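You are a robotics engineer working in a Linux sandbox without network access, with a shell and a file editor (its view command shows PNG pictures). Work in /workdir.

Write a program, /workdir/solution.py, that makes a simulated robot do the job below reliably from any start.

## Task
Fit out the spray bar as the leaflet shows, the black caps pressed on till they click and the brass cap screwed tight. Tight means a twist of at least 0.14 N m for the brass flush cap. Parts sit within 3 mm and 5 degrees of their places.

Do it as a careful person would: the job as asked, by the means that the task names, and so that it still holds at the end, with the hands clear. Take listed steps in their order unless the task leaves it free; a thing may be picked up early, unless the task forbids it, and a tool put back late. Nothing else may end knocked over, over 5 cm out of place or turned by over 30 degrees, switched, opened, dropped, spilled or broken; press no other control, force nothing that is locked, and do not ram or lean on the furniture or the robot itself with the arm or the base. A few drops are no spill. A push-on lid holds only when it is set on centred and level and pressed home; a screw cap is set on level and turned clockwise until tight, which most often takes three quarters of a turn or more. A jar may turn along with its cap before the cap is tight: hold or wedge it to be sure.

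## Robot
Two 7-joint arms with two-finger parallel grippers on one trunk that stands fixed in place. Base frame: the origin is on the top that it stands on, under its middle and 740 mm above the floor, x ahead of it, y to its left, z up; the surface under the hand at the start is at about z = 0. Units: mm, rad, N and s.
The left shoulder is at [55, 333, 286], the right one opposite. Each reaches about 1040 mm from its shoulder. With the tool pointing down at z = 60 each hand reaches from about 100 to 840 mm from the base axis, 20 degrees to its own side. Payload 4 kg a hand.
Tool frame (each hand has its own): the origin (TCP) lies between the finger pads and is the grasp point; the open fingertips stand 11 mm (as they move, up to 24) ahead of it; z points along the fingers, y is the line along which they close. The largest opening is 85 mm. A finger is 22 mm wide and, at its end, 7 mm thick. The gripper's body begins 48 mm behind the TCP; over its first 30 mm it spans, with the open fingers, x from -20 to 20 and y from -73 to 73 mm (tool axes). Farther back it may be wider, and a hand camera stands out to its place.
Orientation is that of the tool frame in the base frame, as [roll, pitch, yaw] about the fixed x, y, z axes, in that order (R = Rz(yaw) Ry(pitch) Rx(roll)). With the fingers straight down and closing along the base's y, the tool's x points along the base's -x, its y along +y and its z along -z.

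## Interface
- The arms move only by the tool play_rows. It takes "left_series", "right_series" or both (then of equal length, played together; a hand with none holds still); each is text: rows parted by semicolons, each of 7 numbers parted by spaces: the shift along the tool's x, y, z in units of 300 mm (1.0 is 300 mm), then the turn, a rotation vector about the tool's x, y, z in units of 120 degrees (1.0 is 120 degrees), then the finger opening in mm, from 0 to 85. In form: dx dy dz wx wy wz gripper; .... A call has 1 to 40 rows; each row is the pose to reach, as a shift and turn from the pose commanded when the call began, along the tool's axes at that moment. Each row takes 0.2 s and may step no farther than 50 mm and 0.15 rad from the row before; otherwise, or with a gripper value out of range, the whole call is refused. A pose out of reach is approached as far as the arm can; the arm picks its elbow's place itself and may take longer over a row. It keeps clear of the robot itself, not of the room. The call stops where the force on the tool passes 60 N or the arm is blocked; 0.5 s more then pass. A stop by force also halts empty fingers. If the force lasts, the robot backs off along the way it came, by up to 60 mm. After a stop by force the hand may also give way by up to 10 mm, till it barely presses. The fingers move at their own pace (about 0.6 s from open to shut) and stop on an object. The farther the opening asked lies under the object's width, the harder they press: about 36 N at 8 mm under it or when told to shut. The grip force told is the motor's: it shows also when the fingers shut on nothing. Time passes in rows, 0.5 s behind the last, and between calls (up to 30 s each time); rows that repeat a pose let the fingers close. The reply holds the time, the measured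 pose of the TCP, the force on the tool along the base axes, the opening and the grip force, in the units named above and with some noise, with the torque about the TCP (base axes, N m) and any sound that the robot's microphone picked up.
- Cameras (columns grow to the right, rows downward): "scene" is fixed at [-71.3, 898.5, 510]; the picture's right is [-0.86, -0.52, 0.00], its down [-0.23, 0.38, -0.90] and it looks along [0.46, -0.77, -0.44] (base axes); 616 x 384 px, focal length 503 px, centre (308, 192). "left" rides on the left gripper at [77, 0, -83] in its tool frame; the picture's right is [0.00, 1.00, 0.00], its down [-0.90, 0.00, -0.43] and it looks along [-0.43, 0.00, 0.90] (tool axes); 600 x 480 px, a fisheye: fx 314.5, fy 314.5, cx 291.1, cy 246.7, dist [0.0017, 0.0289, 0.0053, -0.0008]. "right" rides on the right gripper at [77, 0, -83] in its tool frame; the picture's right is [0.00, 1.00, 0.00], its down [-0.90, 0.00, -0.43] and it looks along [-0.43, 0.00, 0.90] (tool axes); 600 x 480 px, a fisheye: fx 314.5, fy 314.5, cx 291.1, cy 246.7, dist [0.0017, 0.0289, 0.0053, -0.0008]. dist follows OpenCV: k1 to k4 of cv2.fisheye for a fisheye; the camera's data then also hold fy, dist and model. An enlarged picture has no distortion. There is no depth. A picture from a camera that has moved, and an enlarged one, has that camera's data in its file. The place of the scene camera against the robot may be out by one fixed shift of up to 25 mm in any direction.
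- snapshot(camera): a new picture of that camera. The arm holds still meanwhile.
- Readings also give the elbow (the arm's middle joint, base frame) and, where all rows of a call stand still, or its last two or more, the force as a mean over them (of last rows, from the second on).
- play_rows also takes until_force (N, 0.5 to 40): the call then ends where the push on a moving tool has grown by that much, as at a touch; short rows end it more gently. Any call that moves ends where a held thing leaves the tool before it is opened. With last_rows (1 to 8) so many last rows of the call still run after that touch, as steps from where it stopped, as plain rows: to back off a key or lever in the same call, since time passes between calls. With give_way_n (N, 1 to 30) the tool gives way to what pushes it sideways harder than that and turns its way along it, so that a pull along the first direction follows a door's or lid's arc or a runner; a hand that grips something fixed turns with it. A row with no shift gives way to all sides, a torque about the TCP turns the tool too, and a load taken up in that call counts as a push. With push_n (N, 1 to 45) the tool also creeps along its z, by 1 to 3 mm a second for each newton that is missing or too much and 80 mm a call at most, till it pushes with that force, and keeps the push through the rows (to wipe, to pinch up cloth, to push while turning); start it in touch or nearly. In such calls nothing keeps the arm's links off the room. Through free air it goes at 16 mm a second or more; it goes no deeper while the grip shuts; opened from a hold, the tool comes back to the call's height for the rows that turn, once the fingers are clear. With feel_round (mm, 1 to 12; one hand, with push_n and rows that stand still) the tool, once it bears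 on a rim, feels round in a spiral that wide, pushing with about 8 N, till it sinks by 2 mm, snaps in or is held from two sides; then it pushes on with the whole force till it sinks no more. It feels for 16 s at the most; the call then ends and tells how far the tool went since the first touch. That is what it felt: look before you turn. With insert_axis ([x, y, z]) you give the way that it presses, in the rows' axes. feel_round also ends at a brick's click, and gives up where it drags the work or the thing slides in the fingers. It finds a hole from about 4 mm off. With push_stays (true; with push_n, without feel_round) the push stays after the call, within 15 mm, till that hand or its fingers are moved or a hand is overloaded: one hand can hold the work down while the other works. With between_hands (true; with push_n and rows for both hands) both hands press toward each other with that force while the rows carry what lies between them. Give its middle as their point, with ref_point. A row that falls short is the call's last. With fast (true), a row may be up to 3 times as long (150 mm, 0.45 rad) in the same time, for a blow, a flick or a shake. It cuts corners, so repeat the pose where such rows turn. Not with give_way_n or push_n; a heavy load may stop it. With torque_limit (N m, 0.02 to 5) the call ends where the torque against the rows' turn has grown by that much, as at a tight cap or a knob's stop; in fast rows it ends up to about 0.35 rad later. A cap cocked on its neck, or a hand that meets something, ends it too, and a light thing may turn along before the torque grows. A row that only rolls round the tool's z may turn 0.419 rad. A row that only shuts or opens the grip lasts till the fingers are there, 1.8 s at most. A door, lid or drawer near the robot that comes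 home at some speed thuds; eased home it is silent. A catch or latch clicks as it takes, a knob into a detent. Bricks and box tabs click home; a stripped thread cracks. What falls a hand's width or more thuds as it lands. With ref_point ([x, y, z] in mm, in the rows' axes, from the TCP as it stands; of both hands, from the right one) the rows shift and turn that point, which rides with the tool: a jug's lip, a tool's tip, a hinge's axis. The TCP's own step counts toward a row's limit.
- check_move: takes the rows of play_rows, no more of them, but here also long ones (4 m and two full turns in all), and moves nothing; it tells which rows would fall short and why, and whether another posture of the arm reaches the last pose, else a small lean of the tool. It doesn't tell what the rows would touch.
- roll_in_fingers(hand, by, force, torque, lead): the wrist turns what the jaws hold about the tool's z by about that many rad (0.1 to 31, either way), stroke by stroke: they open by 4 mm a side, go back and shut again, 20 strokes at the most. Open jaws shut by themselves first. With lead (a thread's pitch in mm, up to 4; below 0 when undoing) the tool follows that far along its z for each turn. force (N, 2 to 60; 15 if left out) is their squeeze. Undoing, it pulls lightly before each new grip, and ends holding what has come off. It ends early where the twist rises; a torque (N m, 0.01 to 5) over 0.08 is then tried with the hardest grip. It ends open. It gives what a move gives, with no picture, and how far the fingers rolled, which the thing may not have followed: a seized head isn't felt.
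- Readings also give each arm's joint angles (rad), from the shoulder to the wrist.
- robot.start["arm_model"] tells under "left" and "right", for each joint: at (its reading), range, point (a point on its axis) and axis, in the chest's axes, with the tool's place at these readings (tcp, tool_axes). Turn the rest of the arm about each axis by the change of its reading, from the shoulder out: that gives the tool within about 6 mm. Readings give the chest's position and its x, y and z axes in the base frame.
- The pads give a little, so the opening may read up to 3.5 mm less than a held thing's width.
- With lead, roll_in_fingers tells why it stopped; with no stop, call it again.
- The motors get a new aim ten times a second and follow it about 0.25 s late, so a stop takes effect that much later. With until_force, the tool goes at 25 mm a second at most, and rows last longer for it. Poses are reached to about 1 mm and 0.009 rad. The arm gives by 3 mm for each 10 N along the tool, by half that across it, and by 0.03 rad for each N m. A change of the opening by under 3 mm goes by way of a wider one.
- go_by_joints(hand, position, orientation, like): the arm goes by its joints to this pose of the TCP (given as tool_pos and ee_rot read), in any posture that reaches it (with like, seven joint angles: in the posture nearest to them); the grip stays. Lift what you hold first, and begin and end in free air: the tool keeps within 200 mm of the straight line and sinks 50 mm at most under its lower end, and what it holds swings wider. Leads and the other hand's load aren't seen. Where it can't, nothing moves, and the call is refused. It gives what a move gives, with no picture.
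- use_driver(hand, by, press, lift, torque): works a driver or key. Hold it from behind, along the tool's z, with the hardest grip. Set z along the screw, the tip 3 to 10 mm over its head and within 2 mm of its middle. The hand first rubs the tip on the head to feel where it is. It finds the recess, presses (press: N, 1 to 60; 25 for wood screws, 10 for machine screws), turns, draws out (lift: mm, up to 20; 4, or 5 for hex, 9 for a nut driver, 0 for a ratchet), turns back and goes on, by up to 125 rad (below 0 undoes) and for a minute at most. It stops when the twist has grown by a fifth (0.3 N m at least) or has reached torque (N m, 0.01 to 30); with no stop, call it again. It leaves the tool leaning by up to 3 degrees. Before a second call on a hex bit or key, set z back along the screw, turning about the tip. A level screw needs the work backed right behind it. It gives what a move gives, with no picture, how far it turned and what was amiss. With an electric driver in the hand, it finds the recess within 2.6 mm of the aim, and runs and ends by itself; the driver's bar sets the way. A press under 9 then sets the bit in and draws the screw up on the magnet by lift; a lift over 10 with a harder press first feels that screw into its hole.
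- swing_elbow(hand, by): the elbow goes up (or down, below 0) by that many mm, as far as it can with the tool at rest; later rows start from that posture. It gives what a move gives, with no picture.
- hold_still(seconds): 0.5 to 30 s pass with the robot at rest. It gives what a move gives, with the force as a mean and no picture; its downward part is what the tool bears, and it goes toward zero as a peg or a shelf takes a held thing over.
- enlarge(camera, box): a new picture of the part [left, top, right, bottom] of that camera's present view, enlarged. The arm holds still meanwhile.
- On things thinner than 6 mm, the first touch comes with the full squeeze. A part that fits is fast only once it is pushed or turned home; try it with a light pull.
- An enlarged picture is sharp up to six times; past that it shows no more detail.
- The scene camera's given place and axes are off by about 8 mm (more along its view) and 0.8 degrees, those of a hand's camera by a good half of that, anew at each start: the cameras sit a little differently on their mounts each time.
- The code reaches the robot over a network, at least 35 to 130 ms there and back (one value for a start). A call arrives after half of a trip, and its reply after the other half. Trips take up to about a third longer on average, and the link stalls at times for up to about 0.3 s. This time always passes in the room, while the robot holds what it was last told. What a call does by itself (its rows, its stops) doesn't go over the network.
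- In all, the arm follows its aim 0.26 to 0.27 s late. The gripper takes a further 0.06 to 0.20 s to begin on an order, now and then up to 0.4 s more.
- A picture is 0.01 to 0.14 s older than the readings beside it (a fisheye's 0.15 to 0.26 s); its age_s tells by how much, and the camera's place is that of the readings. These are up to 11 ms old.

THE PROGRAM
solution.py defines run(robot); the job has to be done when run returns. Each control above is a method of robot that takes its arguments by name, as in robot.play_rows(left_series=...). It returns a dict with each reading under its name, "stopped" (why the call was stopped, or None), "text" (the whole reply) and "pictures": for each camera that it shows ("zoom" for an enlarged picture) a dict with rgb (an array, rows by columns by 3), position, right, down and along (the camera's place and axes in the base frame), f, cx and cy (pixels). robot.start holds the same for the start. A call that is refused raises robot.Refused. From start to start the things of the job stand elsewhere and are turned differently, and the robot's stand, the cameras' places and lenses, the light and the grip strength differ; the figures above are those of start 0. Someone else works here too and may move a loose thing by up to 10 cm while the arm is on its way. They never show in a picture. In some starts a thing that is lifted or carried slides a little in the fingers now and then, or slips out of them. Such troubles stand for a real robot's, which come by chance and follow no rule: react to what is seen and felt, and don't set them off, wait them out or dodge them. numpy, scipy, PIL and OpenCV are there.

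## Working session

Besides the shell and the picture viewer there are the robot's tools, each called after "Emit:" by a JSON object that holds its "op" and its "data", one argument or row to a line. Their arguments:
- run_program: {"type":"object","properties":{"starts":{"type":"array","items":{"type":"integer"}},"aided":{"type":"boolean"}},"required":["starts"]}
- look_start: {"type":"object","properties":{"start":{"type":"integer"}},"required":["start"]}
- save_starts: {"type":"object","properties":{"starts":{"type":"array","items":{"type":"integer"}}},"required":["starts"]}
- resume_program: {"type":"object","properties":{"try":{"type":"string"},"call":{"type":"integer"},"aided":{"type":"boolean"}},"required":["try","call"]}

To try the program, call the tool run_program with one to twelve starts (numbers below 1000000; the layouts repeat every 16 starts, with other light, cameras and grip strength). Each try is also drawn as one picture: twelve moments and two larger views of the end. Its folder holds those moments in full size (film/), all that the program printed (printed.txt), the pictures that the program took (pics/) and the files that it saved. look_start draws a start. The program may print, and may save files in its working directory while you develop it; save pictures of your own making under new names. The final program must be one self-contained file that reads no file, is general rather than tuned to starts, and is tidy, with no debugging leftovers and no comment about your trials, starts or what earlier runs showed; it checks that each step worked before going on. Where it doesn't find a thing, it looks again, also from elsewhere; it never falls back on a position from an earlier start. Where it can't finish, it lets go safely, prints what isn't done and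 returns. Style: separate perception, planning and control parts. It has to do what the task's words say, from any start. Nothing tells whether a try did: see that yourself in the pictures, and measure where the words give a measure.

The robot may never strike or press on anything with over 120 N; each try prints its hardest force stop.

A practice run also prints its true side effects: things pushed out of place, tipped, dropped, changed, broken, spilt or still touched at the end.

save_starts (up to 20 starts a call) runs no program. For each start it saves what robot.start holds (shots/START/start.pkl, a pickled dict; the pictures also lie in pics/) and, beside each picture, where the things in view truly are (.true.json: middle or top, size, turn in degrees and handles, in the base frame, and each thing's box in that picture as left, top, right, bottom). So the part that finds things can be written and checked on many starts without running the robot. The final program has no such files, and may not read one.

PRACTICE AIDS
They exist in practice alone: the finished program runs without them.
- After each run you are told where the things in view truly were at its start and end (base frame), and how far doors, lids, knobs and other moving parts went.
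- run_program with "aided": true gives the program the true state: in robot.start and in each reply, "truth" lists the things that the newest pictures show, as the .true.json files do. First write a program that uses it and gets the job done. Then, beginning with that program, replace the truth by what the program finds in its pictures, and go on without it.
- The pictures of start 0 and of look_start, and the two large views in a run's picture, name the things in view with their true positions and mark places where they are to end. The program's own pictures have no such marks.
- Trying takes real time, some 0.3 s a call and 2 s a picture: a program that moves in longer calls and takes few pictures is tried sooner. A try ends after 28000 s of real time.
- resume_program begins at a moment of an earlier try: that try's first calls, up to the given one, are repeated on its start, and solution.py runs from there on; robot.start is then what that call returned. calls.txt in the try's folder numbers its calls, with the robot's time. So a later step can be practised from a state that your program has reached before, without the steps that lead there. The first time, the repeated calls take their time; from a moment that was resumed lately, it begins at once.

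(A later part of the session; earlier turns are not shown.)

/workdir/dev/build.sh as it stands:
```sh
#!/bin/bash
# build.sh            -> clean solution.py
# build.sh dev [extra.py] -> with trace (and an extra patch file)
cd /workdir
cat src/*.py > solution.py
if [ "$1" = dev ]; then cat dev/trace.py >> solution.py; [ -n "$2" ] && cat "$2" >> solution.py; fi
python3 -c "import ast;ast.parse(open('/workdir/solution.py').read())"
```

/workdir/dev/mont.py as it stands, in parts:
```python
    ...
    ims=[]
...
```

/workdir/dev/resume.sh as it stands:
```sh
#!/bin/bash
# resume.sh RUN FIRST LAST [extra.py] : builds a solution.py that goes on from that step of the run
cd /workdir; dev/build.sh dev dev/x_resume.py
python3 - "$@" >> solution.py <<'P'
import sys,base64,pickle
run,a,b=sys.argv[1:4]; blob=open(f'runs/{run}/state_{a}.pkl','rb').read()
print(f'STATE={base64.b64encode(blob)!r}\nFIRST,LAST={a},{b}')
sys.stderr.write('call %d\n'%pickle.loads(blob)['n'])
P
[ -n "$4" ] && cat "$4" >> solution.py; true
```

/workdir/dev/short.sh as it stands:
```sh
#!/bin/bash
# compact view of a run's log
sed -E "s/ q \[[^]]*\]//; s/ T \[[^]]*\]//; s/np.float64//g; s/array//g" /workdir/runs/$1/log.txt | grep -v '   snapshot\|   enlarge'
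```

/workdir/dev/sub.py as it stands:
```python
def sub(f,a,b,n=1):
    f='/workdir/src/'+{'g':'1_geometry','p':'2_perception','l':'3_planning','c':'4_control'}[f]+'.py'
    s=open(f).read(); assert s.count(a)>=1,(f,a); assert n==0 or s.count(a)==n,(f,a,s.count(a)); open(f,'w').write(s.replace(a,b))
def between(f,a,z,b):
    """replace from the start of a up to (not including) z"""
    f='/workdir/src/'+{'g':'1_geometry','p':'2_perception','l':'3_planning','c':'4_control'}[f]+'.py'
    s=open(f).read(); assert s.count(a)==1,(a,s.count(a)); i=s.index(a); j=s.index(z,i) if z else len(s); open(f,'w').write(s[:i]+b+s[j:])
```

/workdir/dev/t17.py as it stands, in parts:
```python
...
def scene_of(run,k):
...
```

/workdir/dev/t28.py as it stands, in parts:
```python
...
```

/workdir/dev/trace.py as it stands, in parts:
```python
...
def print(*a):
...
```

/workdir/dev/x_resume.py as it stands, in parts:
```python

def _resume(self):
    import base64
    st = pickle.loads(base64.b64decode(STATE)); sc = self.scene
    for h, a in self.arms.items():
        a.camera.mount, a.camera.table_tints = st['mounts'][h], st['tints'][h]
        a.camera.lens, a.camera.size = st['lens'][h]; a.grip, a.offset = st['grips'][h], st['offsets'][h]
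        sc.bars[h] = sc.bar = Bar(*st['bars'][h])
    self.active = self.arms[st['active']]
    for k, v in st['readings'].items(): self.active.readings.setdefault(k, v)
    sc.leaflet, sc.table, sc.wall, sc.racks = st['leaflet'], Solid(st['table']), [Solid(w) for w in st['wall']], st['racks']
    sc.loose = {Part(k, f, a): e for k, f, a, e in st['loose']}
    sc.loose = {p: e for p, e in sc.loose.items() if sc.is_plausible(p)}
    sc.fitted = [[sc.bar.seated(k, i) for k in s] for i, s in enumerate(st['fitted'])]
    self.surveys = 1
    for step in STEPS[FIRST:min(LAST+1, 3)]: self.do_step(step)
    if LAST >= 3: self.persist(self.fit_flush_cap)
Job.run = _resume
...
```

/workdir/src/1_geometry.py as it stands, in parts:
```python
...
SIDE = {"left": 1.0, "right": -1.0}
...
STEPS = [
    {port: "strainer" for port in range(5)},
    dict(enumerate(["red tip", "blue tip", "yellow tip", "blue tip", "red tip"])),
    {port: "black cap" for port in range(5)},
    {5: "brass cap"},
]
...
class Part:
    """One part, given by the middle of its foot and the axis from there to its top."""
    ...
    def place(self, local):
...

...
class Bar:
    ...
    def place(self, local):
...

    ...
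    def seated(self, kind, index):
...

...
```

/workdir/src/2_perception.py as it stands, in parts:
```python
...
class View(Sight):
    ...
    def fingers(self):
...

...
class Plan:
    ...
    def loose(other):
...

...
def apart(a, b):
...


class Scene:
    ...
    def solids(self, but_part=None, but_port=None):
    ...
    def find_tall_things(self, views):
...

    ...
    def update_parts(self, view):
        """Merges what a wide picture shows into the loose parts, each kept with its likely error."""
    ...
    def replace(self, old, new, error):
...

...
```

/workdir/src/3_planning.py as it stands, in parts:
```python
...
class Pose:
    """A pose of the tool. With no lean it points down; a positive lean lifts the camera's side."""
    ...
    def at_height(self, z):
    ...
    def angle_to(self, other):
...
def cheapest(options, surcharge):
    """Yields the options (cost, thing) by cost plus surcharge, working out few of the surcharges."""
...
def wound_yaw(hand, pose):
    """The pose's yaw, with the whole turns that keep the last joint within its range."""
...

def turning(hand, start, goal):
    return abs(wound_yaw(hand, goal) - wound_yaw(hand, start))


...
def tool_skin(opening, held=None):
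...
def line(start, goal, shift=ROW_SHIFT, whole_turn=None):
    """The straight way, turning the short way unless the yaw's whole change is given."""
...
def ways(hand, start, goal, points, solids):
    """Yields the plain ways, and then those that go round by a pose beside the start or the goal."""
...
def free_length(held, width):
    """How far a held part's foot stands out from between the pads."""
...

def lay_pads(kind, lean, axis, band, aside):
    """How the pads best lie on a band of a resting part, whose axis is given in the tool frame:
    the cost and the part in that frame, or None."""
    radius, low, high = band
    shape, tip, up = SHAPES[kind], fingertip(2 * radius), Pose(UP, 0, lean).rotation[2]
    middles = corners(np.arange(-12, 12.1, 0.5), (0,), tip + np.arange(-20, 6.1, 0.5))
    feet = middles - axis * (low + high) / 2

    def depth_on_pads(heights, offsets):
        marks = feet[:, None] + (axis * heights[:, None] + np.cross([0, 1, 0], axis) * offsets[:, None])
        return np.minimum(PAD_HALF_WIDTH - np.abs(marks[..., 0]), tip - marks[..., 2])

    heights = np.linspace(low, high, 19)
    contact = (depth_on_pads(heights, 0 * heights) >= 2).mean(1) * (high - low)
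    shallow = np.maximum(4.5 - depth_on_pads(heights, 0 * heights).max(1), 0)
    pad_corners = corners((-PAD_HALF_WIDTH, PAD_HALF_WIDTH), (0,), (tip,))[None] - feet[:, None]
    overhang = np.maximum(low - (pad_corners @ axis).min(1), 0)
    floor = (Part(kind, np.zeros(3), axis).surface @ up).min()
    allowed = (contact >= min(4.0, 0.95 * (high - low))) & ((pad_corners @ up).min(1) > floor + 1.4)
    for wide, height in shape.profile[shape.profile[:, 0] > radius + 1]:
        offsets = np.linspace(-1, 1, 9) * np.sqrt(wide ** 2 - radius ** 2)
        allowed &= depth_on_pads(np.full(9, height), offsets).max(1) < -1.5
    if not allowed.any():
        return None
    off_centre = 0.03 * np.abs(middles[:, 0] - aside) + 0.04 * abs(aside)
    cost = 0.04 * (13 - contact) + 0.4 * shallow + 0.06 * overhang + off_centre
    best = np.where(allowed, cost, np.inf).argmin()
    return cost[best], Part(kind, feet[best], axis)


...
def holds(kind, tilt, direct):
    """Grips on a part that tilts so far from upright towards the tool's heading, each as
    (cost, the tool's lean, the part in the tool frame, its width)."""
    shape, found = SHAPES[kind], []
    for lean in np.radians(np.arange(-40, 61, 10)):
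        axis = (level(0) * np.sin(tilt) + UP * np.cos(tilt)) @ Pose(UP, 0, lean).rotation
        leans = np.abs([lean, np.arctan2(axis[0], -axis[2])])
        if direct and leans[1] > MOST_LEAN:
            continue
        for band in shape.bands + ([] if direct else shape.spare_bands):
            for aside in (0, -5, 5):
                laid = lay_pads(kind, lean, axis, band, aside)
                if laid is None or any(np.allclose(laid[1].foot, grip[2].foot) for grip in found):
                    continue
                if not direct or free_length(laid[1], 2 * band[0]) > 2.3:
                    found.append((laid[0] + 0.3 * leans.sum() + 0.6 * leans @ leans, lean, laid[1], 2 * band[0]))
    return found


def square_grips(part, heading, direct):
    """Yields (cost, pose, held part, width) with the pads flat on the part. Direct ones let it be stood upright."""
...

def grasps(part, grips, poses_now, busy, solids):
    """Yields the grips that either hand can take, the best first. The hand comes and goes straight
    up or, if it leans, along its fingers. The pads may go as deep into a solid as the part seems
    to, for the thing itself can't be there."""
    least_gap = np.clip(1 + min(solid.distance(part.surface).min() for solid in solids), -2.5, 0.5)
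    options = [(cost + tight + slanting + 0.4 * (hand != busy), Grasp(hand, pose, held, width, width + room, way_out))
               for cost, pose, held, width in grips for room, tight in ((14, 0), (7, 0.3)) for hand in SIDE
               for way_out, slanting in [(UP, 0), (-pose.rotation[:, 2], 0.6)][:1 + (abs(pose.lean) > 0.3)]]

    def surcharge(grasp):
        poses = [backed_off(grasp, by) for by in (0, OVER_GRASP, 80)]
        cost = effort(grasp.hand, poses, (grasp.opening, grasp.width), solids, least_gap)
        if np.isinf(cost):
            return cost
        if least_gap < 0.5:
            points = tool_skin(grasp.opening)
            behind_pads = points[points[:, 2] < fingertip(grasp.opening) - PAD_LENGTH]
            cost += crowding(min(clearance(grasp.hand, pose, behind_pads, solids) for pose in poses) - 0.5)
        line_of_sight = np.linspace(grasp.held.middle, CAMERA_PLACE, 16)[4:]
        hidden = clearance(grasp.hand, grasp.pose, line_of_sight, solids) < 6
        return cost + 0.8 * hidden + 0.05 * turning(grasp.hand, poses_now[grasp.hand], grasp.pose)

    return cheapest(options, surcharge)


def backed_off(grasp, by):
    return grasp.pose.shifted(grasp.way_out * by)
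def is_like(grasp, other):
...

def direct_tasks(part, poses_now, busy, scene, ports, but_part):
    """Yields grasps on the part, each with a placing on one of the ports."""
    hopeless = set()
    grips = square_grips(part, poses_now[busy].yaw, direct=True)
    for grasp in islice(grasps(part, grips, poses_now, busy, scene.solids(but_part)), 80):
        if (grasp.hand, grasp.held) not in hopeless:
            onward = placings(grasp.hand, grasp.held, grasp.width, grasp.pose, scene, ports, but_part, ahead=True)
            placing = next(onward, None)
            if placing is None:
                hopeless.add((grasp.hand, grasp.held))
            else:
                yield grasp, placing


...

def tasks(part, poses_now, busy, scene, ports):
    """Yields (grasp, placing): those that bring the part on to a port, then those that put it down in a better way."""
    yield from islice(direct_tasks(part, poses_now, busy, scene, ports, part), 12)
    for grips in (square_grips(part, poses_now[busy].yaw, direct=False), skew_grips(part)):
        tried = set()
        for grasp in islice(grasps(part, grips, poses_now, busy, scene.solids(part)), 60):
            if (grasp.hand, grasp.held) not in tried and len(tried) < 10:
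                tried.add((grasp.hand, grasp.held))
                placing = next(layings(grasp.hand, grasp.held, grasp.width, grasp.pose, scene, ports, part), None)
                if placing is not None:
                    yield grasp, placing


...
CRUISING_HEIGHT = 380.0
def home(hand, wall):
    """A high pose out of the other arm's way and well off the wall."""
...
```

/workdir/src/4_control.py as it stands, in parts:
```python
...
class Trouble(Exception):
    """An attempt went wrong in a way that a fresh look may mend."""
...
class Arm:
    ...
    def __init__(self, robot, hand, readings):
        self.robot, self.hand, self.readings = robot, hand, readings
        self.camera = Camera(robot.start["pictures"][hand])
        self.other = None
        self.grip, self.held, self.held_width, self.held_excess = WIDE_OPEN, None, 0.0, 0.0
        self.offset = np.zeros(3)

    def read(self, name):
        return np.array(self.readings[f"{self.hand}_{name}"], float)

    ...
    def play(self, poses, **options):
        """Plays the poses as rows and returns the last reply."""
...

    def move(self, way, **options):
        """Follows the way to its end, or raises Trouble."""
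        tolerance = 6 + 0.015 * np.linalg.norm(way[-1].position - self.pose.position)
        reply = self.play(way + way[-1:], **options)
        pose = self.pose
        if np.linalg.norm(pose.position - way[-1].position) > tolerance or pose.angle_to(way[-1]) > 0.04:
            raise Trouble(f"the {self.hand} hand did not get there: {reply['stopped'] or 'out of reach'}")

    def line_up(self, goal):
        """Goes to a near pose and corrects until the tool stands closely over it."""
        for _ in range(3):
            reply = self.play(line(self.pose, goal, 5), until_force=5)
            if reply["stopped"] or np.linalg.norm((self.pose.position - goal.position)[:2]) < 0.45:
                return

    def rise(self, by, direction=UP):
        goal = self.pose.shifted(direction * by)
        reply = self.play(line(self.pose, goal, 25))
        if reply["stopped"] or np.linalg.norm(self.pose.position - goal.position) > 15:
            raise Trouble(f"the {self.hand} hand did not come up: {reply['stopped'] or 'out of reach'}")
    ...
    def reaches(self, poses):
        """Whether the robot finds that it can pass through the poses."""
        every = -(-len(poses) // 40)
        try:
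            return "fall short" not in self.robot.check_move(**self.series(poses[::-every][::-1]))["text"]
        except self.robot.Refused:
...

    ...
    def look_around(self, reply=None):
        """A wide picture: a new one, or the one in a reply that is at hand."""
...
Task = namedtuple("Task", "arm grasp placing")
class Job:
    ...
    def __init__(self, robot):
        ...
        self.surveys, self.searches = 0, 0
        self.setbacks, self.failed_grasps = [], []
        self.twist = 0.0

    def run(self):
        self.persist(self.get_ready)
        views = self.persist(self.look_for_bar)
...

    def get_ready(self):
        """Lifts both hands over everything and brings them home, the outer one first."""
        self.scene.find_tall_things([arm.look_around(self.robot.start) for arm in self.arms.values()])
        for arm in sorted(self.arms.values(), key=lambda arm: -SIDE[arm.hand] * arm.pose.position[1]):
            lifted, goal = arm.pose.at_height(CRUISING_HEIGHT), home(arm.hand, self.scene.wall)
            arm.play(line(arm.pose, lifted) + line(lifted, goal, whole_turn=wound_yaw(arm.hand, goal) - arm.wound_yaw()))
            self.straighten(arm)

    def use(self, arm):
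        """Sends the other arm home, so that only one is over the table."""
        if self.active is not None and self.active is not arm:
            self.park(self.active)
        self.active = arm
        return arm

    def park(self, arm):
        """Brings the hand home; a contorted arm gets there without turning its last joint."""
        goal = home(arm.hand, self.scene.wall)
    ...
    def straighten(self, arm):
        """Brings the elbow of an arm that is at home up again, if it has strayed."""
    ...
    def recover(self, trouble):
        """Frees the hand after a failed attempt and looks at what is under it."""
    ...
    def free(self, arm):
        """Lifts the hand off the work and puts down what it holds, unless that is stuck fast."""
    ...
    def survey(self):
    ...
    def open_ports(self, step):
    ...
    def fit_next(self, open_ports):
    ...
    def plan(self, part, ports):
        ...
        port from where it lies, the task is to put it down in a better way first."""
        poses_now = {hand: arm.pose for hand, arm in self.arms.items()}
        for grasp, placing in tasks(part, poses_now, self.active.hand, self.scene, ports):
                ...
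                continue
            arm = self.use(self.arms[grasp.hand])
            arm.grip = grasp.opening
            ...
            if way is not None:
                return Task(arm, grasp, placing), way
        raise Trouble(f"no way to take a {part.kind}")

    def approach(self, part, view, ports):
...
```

```bash
cd /workdir/dev; cat > e8.py <<'E'
from sub import *
sub('l','''def lay_pads(kind, lean, axis, band, aside):
    """How the pads best lie on a band of a resting part, whose axis is given in the tool frame:
    the cost and the part in that frame, or None."""''','''def lay_pads(kind, lean, axis, band, aside, direct):
    """How the pads best lie on a band of a resting part, whose axis is given in the tool frame:
    the cost and the part in that frame, or None. A direct grip leaves the part's foot free."""''')
sub('l','''    if not allowed.any():
        return None
    off_centre''','''    if direct:
        allowed &= depth_on_pads(np.linspace(0, 2.3, 5), np.zeros(5)).max(1) < 0
    if not allowed.any():
        return None
    off_centre''')
between('l','                laid = lay_pads(kind, lean, axis, band, aside)','    return found\n\n\ndef square_grips','''                laid = lay_pads(kind, lean, axis, band, aside, direct)
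                if laid is not None and not any(np.allclose(laid[1].foot, grip[2].foot) for grip in found):
                    found.append((laid[0] + 0.3 * leans.sum() + 0.6 * leans @ leans, lean, laid[1], 2 * band[0]))
''')
# failed grasps are ruled out before they use up the quota
sub('l','''def grasps(part, grips, poses_now, busy, solids):
    """Yields the grips that either hand can take, the best first. The hand comes and goes straight
    up or, if it leans, along its fingers. The pads may go as deep into a solid as the part seems
    to, for the thing itself can't be there."""''','''def grasps(part, grips, poses_now, busy, solids, failed):
    """Yields the grips that either hand can take, the best first, but none like those that have failed.

    The hand comes and goes straight up or, if it leans, along its fingers. The pads may go as deep
    into a solid as the part seems to, for the thing itself can't be there.
    """''')
sub('l','''grasp.pose)

    return cheapest(options, surcharge)


def backed_off''','''grasp.pose)

    return (grasp for grasp in cheapest(options, surcharge) if not any(is_like(grasp, other) for other in failed))


def backed_off''')
sub('l','def direct_tasks(part, poses_now, busy, scene, ports, but_part):','def direct_tasks(part, poses_now, busy, scene, ports, but_part, failed=()):')
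sub('l','scene.solids(but_part)), 80):','scene.solids(but_part), failed), 80):')
sub('l','def tasks(part, poses_now, busy, scene, ports):','def tasks(part, poses_now, busy, scene, ports, failed=()):')
sub('l','scene, ports, part), 12)','scene, ports, part, failed), 12)')
sub('l','scene.solids(part)), 60):','scene.solids(part), failed), 60):')
between('c','        poses_now = {hand: arm.pose for hand, arm in self.arms.items()}','            arm = self.use(self.arms[grasp.hand])','''        poses_now, failed = {hand: arm.pose for hand, arm in self.arms.items()}, list(self.failed_grasps)
        for grasp, placing in tasks(part, poses_now, self.active.hand, self.scene, ports, failed):
''')
sub('c','''                return Task(arm, grasp, placing), way
''','''                return Task(arm, grasp, placing), way
            failed.append(grasp)
''')
# snags
sub('c','''        self.offset = np.zeros(3)

    def read''','''        self.offset = np.zeros(3)
        self.snags = []

    def read''')
between('c','    def move(self, way, **options):','    def line_up(','''    def move(self, way, **options):
        """Follows the way to its end. If it is stopped, the hand backs off, notes the place and raises Trouble."""
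        start = self.pose
        reply = self.play(way + way[-1:], **options)
        pose, tolerance = self.pose, 6 + 0.015 * np.linalg.norm(way[-1].position - start.position)
        if np.linalg.norm(pose.position - way[-1].position) <= tolerance and pose.angle_to(way[-1]) <= 0.04:
            return
        if reply["stopped"]:
            path = [start] + way
            reached = int(np.argmin([remoteness(pose, step) for step in path]))
            self.snags.append(path[min(reached + 1, len(way))])
            self.play(line(pose, path[max(reached - 2, 0)], 20))
        raise Trouble(f"the {self.hand} hand did not get there: {reply['stopped'] or 'out of reach'}")

    def head_for(self, goal):
        """Goes straight to a pose in free air, turning the way that the last joint allows."""
        self.play(line(self.pose, goal, whole_turn=wound_yaw(self.hand, goal) - self.wound_yaw()))

''')
sub('c','''        """Whether the robot finds that it can pass through the poses."""
''','''        """Whether the poses keep off known snags and the robot finds that it can pass through them."""
        if any(remoteness(pose, snag) < 25 for pose in poses for snag in self.snags):
            return False
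''')
sub('l','''def turning(hand, start, goal):''','''def remoteness(a, b):
    """About how far the hand's body moves between two poses."""
    return np.linalg.norm(a.position - b.position) + 100 * a.angle_to(b)


def turning(hand, start, goal):''')
between('c','    def get_ready(self):','    def use(self, arm):','''    def get_ready(self):
        """Finds the leaflet and the wall, if need be by turning the hands on the spot. Then lifts
        both hands over everything and brings them home, the outer one first."""
        arms = sorted(self.arms.values(), key=lambda arm: -SIDE[arm.hand] * arm.pose.position[1])
        views = [arm.look_around(self.robot.start) for arm in arms]
        self.scene.find_tall_things(views)
        for yaw, arm in product((np.pi / 2, np.pi), arms):
            if self.scene.leaflet is None:
                arm.head_for(Pose(arm.pose.position, SIDE[arm.hand] * yaw).at_height(CRUISING_HEIGHT))
                views.append(arm.look_around())
                self.scene.find_tall_things(views)
        for arm in arms:
            arm.play(line(arm.pose, arm.pose.at_height(CRUISING_HEIGHT)))
            arm.head_for(home(arm.hand, self.scene.wall))
            self.straighten(arm)

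''')
sub('c','''        self.setbacks, self.failed_grasps = [], []
        self.survey()
''','''        self.setbacks, self.failed_grasps = [], []
        for arm in self.arms.values():
            arm.snags.clear()
        self.survey()
''')
E
python3 e8.py; python3 t28.py | cut -c1-200 | head -3; python3 - <<'E'
from lib import *
for k in ('red tip','strainer','black cap','brass cap'):
    print(k,[(round(np.degrees(l)),round(w),round(c,2),h.foot[[0,2]].round(1).tolist()) for c,l,h,w in sorted(holds(k,0.0,True),key=lambda x:x[0])[:4]])
print([(round(np.degrees(l)),round(w),round(c,2),h.foot[[0,2]].round(1).tolist(),round(free_length(h,w),1)) for c,l,h,w in holds('red tip',1.83,True)])
E
cat t17.py | sed -n 1,3p; python3 - <<'E'
import sys; sys.path.insert(0,'/workdir/dev')
from t17 import *
sc=scene_of('019_start103',1)
p=Part('red tip',[28.1,-48.6,11.9],[-.95,-.2,-.26]); 
for q in list(sc.loose):
    if apart(p,q)<60: del sc.loose[q]
sc.loose[p]=1; failed=[]
t=time.time()
for g,pl in islice(tasks(p,{h:home(h,sc.wall) for h in SIDE},'left',sc,(0,4),failed),6):
    print(g.hand,g.pose,round(g.width),g.way_out.round(2),pl,'%.0fs'%(time.time()-t)); failed.append(g)
sc=scene_of('019_start106',2); t=time.time()
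s=Pose([-120.6,94.7,232.6],np.radians(20),np.radians(24))
w=next(ways('right',s,home('right',sc.wall),tool_skin(60),sc.solids()),None); print(w and w[::4],time.time()-t)
E
```

```text
red tip 1.83 *60 w19 c2.7 b4.6/3/1; 50 w19 c2.8 b4.4/3/1; 40 w19 c2.9 b4.7/3/1; 20 w19 c2.9 b4.6/3/3; 30 w19 c2.9 b4.4/3/1; 10 w19 c2.9 b4.9/3/1; 50 w19 c3.0 b4.9/3/1; 0 w12 c3.0 b5.4/7/5; 10 w12 c3.1
red tip -1.83 -40 w19 c2.9 b4.7/3/1; -20 w19 c2.9 b4.6/3/3; -30 w19 c2.9 b4.4/3/1; -10 w19 c2.9 b4.9/3/1; 0 w12 c3.0 b5.4/7/5; -10 w12 c3.1 b3.2/8/0; -30 w19 c3.2 b4.9/3/3; 0 w19 c3.2 b5.0/3/1; 10 w19
strainer 1.38 *40 w19 c1.6 b5.5/4/2; *50 w19 c1.6 b5.9/4/2; *30 w19 c1.6 b4.9/4/1; *20 w19 c1.6 b5.3/6/3; *60 w19 c1.6 b6.3/4/2; 10 w19 c1.8 b5.1/9/3; *60 w19 c1.8 b5.0/5/3; *50 w19 c1.9 b4.5/4/2; 0 w
red tip [(0, 13, np.float64(0.17), [0.0, 35.3]), (0, 13, np.float64(0.37), [-5.0, 35.3]), (0, 13, np.float64(0.37), [5.0, 35.3]), (-10, 13, np.float64(0.38), [2.9, 36.5])]
strainer [(0, 20, np.float64(0.24), [0.0, 44.1]), (0, 20, np.float64(0.44), [-5.0, 44.1]), (0, 20, np.float64(0.44), [5.0, 44.1]), (-10, 20, np.float64(0.45), [4.3, 45.8])]
black cap [(0, 30, np.float64(0.01), [0.0, 30.0]), (0, 30, np.float64(0.21), [-5.0, 30.0]), (0, 30, np.float64(0.21), [5.0, 30.0]), (-10, 30, np.float64(0.22), [2.5, 32.2])]
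brass cap [(0, 27, np.float64(0.04), [0.0, 28.9]), (0, 27, np.float64(0.24), [-5.0, 28.9]), (0, 27, np.float64(0.24), [5.0, 28.9]), (-10, 27, np.float64(0.25), [2.1, 29.7])]
[(50, 20, np.float64(2.98), [3.3, 25.6], np.float64(2.6)), (60, 20, np.float64(2.75), [2.0, 26.1], np.float64(2.9))]
from lib import *
Part.__repr__ = lambda p: '%s%s%s' % (p.kind, p.foot.round(1), p.axis.round(2))
Pose.__repr__ = lambda p: '%s%s' % (p.position.round(1), np.degrees(p.angles).round(0))
left [ 16.3 -64.7  27.6][ 92. -12.   0.] 27 [0. 0. 1.] Placing(pose=[396.6  18.1  27.5][120. -12.   0.], port=None) 5s
left [ 20.9 -63.6  28.2][112. -25.   0.] 27 [0. 0. 1.] Placing(pose=[306.9 581.5  28.1][240. -25.   0.], port=None) 9s
[[-80.4 107.7 233.8][20. 18.  0.], [ 66.4 150.2 238.5][20.  0.  0.], [123.1 152.9 243.2][20.  0.  0.], [173.3 146.1 247.9][20.  1.  0.], [119.4  94.7 252.6][20. 24.  0.], [182.  -39.8 284.4][-8. 18.  0.], [ 244.7 -174.2  316.3][-35.  12.   0.], [ 307.3 -308.7  348.2][-63.   6.   0.], [ 370.  -443.2  380. ][-90.  -0.   0.]] 0.9113349914550781
```

```bash
cd /workdir/dev; python3 - <<'E'
from sub import *
sub('c','''        """Follows the way to its end. If it is stopped, the hand backs off, notes the place and raises Trouble."""''','''        """Follows the way to its end, or raises Trouble. After a bump, the hand backs off and notes the place."""''')
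sub('c','''        if reply["stopped"]:
            path = [start]''','''        if reply["stopped"] and "until_force" not in options:
            path = [start]''')
s=open('x_resume.py').read()
s=s.replace("    self.surveys = 1\n","    self.surveys = 1\n    PREP(self)\n").replace("def _resume(self):","PREP = lambda job: None\ndef _resume(self):")
open('x_resume.py','w').write(s)
E
cd /workdir; dev/short.sh 019_start103 | awk '/STATE 1/{f=1} f&&/LETGO/{print}' | head -4
cat > dev/x_103.py <<'E'

def PREP(job):
    sc = job.scene
    sc.fitted[1].append(sc.bar.seated('blue tip', 1))
    for p in list(sc.loose):
        if p.kind == 'blue tip' and p.foot[1] > 0: del sc.loose[p]
    job.active = job.arms['left']; job.arms['left'].grip = 24
    sc.update_parts(job.active.look_around())
    while len(job.open_ports(STEPS[1])) > 3 and job.searches < 2:
        try: job.fit_next({0: 'red tip', 4: 'red tip'})
        except Trouble as t: job.recover(t)
STEPS_ = STEPS
FIRST, LAST = 3, 0
E
dev/resume.sh 019_start103 1 1 dev/x_103.py
```

```text
  LETGO left yellow tip 2 foot-port [-0.4 -0.1 66.4] F [-1.3 -1.3  4.8] yaw 90 lean 0
  LETGO left blue tip 1 foot-port [ 1.4 -0.3 66.5] F [-0.3  1.3  2.6] yaw 90 lean -20
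  LETGO left red tip 4 foot-port [-4.3  1.4 81.4] F [0.2 0.2 0.1] yaw 90 lean -10
  LETGO right blue tip 3 foot-port [ 0.2 -0.8 66.7] F [-0.3 -0.8  5.2] yaw 90 lean -20call 227
```

Emit:
{"op": "resume_program", "data": {
  "try": "019_start103",
  "call": 283
}}

```text
start 103: the program ran to its end; ended at 447 s after 39 calls; force stops 0; side effects: none; picture: runs/023_start103/film.png
truly, at the start (base frame, mm): nozzle strainer middle [451.0, 618.0, 15.0], turned 18.0 degrees; red nozzle tip middle [317.0, -396.0, 13.0], turned -179.0 degrees; nozzle strainer middle [259.0, 421.0, 15.0], turned 150.0 degrees; blue nozzle tip middle [251.0, -309.0, 13.0], turned -111.0 degrees; nozzle strainer middle [188.0, 258.0, 15.0], turned 6.0 degrees; yellow nozzle tip middle [369.0, 90.0, 13.0], turned 158.0 degrees; nozzle strainer middle [95.0, 227.0, 15.0], turned -120.0 degrees; blue nozzle tip middle [131.0, 181.0, 13.0], turned -69.0 degrees; nozzle strainer middle [371.0, 357.0, 9.0], turned 47.0 degrees; red nozzle tip middle [53.0, -79.0, 13.0], turned 9.0 degrees; quick cap middle [362.0, 160.0, 13.0], turned 56.0 degrees; quick cap middle [301.0, 108.0, 13.0], turned 168.0 degrees; quick cap middle [315.0, 325.0, 13.0], turned -111.0 degrees; quick cap middle [192.0, 167.0, 13.0], turned -39.0 degrees; quick cap middle [280.0, -104.0, 13.0], turned -146.0 degrees; brass flush cap middle [570.0, -153.0, 11.0], turned 152.0 degrees
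truly, at the end (base frame, mm): nozzle strainer middle [265.0, 107.0, 59.0], turned -13.0 degrees; red nozzle tip middle [265.0, 62.0, 79.0], turned -179.0 degrees; nozzle strainer middle [265.0, 62.0, 59.0], turned 114.0 degrees; blue nozzle tip middle [251.0, -309.0, 13.0], turned -111.0 degrees; nozzle strainer middle [265.0, 245.0, 59.0], turned -48.0 degrees; yellow nozzle tip middle [264.0, 154.0, 79.0], turned 159.0 degrees; blue nozzle tip middle [266.0, 198.0, 79.0], turned -78.0 degrees; red nozzle tip middle [15.0, -51.0, 9.0], turned -114.0 degrees; quick cap middle [362.0, 160.0, 13.0], turned 56.0 degrees; quick cap middle [301.0, 108.0, 13.0], turned 168.0 degrees; quick cap middle [315.0, 325.0, 13.0], turned -111.0 degrees; quick cap middle [192.0, 167.0, 13.0], turned -39.0 degrees; quick cap middle [280.0, -104.0, 13.0], turned -146.0 degrees; brass flush cap middle [570.0, -153.0, 11.0], turned 152.0 degrees; strainer holder middle [411.0, 394.0, 12.0], turned -98.0 degrees
Trying again: no way to take a red tip
Not done: red tip on port 1, yellow tip on port 3, blue tip on port 4, black cap on port 1, black cap on port 2, black cap on port 3, black cap on port 4, black cap on port 5, brass cap on port 6, tightening the brass cap.
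sim 447 s, real 54 s, cpu 14 s, calls 39
```

```bash
cd /workdir && ls && wc -l src/*.py && cat dev/x_103.py && dev/short.sh 023_start103 | tail -60
```

```text
dev
pics
runs
shots
solution.py
src
start0
view
   271 src/1_geometry.py
   889 src/2_perception.py
   602 src/3_planning.py
   716 src/4_control.py
  2478 total

def PREP(job):
    sc = job.scene
    sc.fitted[1].append(sc.bar.seated('blue tip', 1))
    for p in list(sc.loose):
        if p.kind == 'blue tip' and p.foot[1] > 0: del sc.loose[p]
    job.active = job.arms['left']; job.arms['left'].grip = 24
    sc.update_parts(job.active.look_around())
    while len(job.open_ports(STEPS[1])) > 3 and job.searches < 2:
        try: job.fit_next({0: 'red tip', 4: 'red tip'})
        except Trouble as t: job.recover(t)
STEPS_ = STEPS
FIRST, LAST = 3, 0
> examine (red tip[ 21.4 -53.1   0. ][0. 0. 1.], 'left')
3   t=401.1 play l 12  [ 91.  -43.8 154.6] [10.   0.   0.1] F [1.2, -0.5, 0.5] w 49.6 0.1 
      locate Fit(part=red tip[ 28.1 -48.6  11.9][-0.95 -0.19 -0.26], quality=0.7025125026702881) 0.5s
6     check left hand would fall short: row 9, 10 (row 9: the arm would meet the robot's body; short by 4.0 mm and 0.0 rad; another posture of the arm reaches the last pose)
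7     check left hand would fall short: row 10, 11 (row 10: the arm would meet the robot's body; short by 5.0 mm and 0.0 rad; another posture of the arm reaches the last pose)
8     check left hand would fall short: row 11, 12 (row 11: the arm would meet the robot's body; short by 4.0 mm and 0.0 rad; another posture of the arm reaches the last pose)
9     check left hand would fall short: row 12, 13 (row 12: the arm would meet the robot's body; short by 6.0 mm and 0.0 rad; another posture of the arm reaches the last pose)
!! Trying again: no way to take a red tip
10   t=412.7 play l 1  [ 91.1 -43.8 154.6] [10.1  0.   0.1] F [-0.5, -0.1, 0.0] w 56.0 0.1 
11   t=414.2 play l 4  [ 90.3 -42.1 231. ] [10.1  0.   0. ] F [0.4, 0.0, -0.3] w 56.0 0.0 
> examine (red tip[ 316.5 -395.5    0. ][0. 0. 1.], 'right')
14   t=418.6 play l 14  [373.3 445.4 374.5] [90.   0.   0.3] F [-0.7, -0.4, 0.4] w 56.0 0.1 
16   t=420.9 play r 7  [ 317.  -464.1  153.7] [-90.    0.2  -0.1] F [1.1, 0.1, 0.4] w 50.2 0.1 
      locate Fit(part=red tip[ 316.4 -396.5   -0. ][-0. -0.  1.], quality=0.939596951007843) 0.3s
< plan ('right', Grasp(hand='right', pose=[ 316.4 -400.    36.5][-90.  10.   0.], held=red tip[-2.9  0.  36.5][ 0.17  0.   -0.98], width=12.7, opening=26.7, way_out=([0., 0., 1.])), Placing(pose=[264.5  57.2 103.5][270.  10.   0.], port=4)) 0.6s
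20   t=424.5 play r 4  [ 314.6 -400.9   71.3] [-89.8   9.8  -0.1] F [-0.2, -0.3, 0.0] w 26.6 0.0 
      locate Fit(part=red tip[ 316.3 -396.5   -0. ][-0. -0.  1.], quality=0.9619879126548767) 0.4s
22   t=427.3 play r 8 {'until_force': 5} [ 319.3 -398.3   36.4] [-90.2  10.    0.2] F [0.4, -0.2, -0.7] w 26.6 0.1 
23   t=428.4 play r 1  [ 319.4 -398.3   36.6] [-90.2  10.    0.3] F [-0.6, -0.5, 1.5] w 13.4 26.7 
      fit_held_part q 0.95 shift [-0.74  0.1   0.83] tilt [-0.01 -0.   -0.  ] 0.1s
      gauge_held_part excess 1.1 0.1s
25   t=429.7 play r 2  [ 320.4 -398.5   81.7] [-90.2   9.9   0.3] F [0.3, 0.1, 0.4] w 13.4 27.0 
27   t=433.8 play r 16  [262.8  58.3 123.3] [-89.8  10.2  -0. ] F [-0.1, 0.5, -0.9] w 13.4 26.8 
      fit_held_part q 0.95 shift [-0.43  0.11  0.77] tilt [-0.01 -0.   -0.  ] 0.1s
> seat (red tip[-4.2  0.  36.3][ 0.17  0.   -0.98], Placing(pose=[264.5  58.6 103.5][270.  10.   0.], port=4), ([264.53,  60.74,  63.4 ]), ([-0.46, -0.52, -0.23]))
29   t=435.3 play r 3 {'until_force': 5} [265.6  59.3 110.9] [-90.3  10.2   0.1] F [-0.3, -0.3, 1.0] w 13.4 27.5 
30   t=436.1 play r 1 {'until_force': 5} [265.3  60.7 112.6] [-90.3   9.6  -0.3] F [1.4, 0.3, 0.2] w 13.4 27.0 
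31   t=437.0 play r 1 {'until_force': 5} [265.   57.6 112.9] [-89.7  10.3   0.2] F [0.5, -0.9, 1.2] w 13.4 27.1 
32   t=438.6 play r 5 {'until_force': 9} [265.   60.2 103.3] [-90.2   9.8   0.1] F [-2.5, -1.4, 7.6] w 13.4 27.2 
  LETGO right red tip 4 foot-port [ 0.1  0.9 66.6] F [-2.5 -1.4  7.6] yaw -90 lean 10
33   t=440.1 play r 1  [264.9  60.  103.2] [-90.2   9.7   0.2] F [0.4, -0.3, 0.4] w 22.2 0.0 
34   t=441.1 play r 2  [262.3  58.3 151.2] [-90.3   9.9  -0.1] F [-0.2, -0.1, 0.2] w 22.2 0.1 
      fit_on_port Fit(part=red tip[264.5  60.8  63.2][-0. -0.  1.], quality=0.9769023060798645) 0.1s
36   t=442.4 play r 1  [262.4  58.3 150.2] [-90.3   9.8  -0.2] F [0.1, 0.8, 0.3] w 28.2 0.0 
37   t=443.3 play r 1  [262.4  58.4 151.5] [-90.3   9.8  -0.2] F [-0.1, -0.2, 0.1] w 28.2 0.0 
39   t=446.9 play r 14  [ 371.1 -445.   378.7] [-90.1   0.    0.1] F [-0.1, 0.0, 0.1] w 28.2 0.0 
!! Not done: red tip on port 1, yellow tip on port 3, blue tip on port 4, black cap on port 1, black cap on port 2, black cap on port 3, black cap on port 4, black cap on port 5, brass cap on port 6, tightening the brass cap.
```

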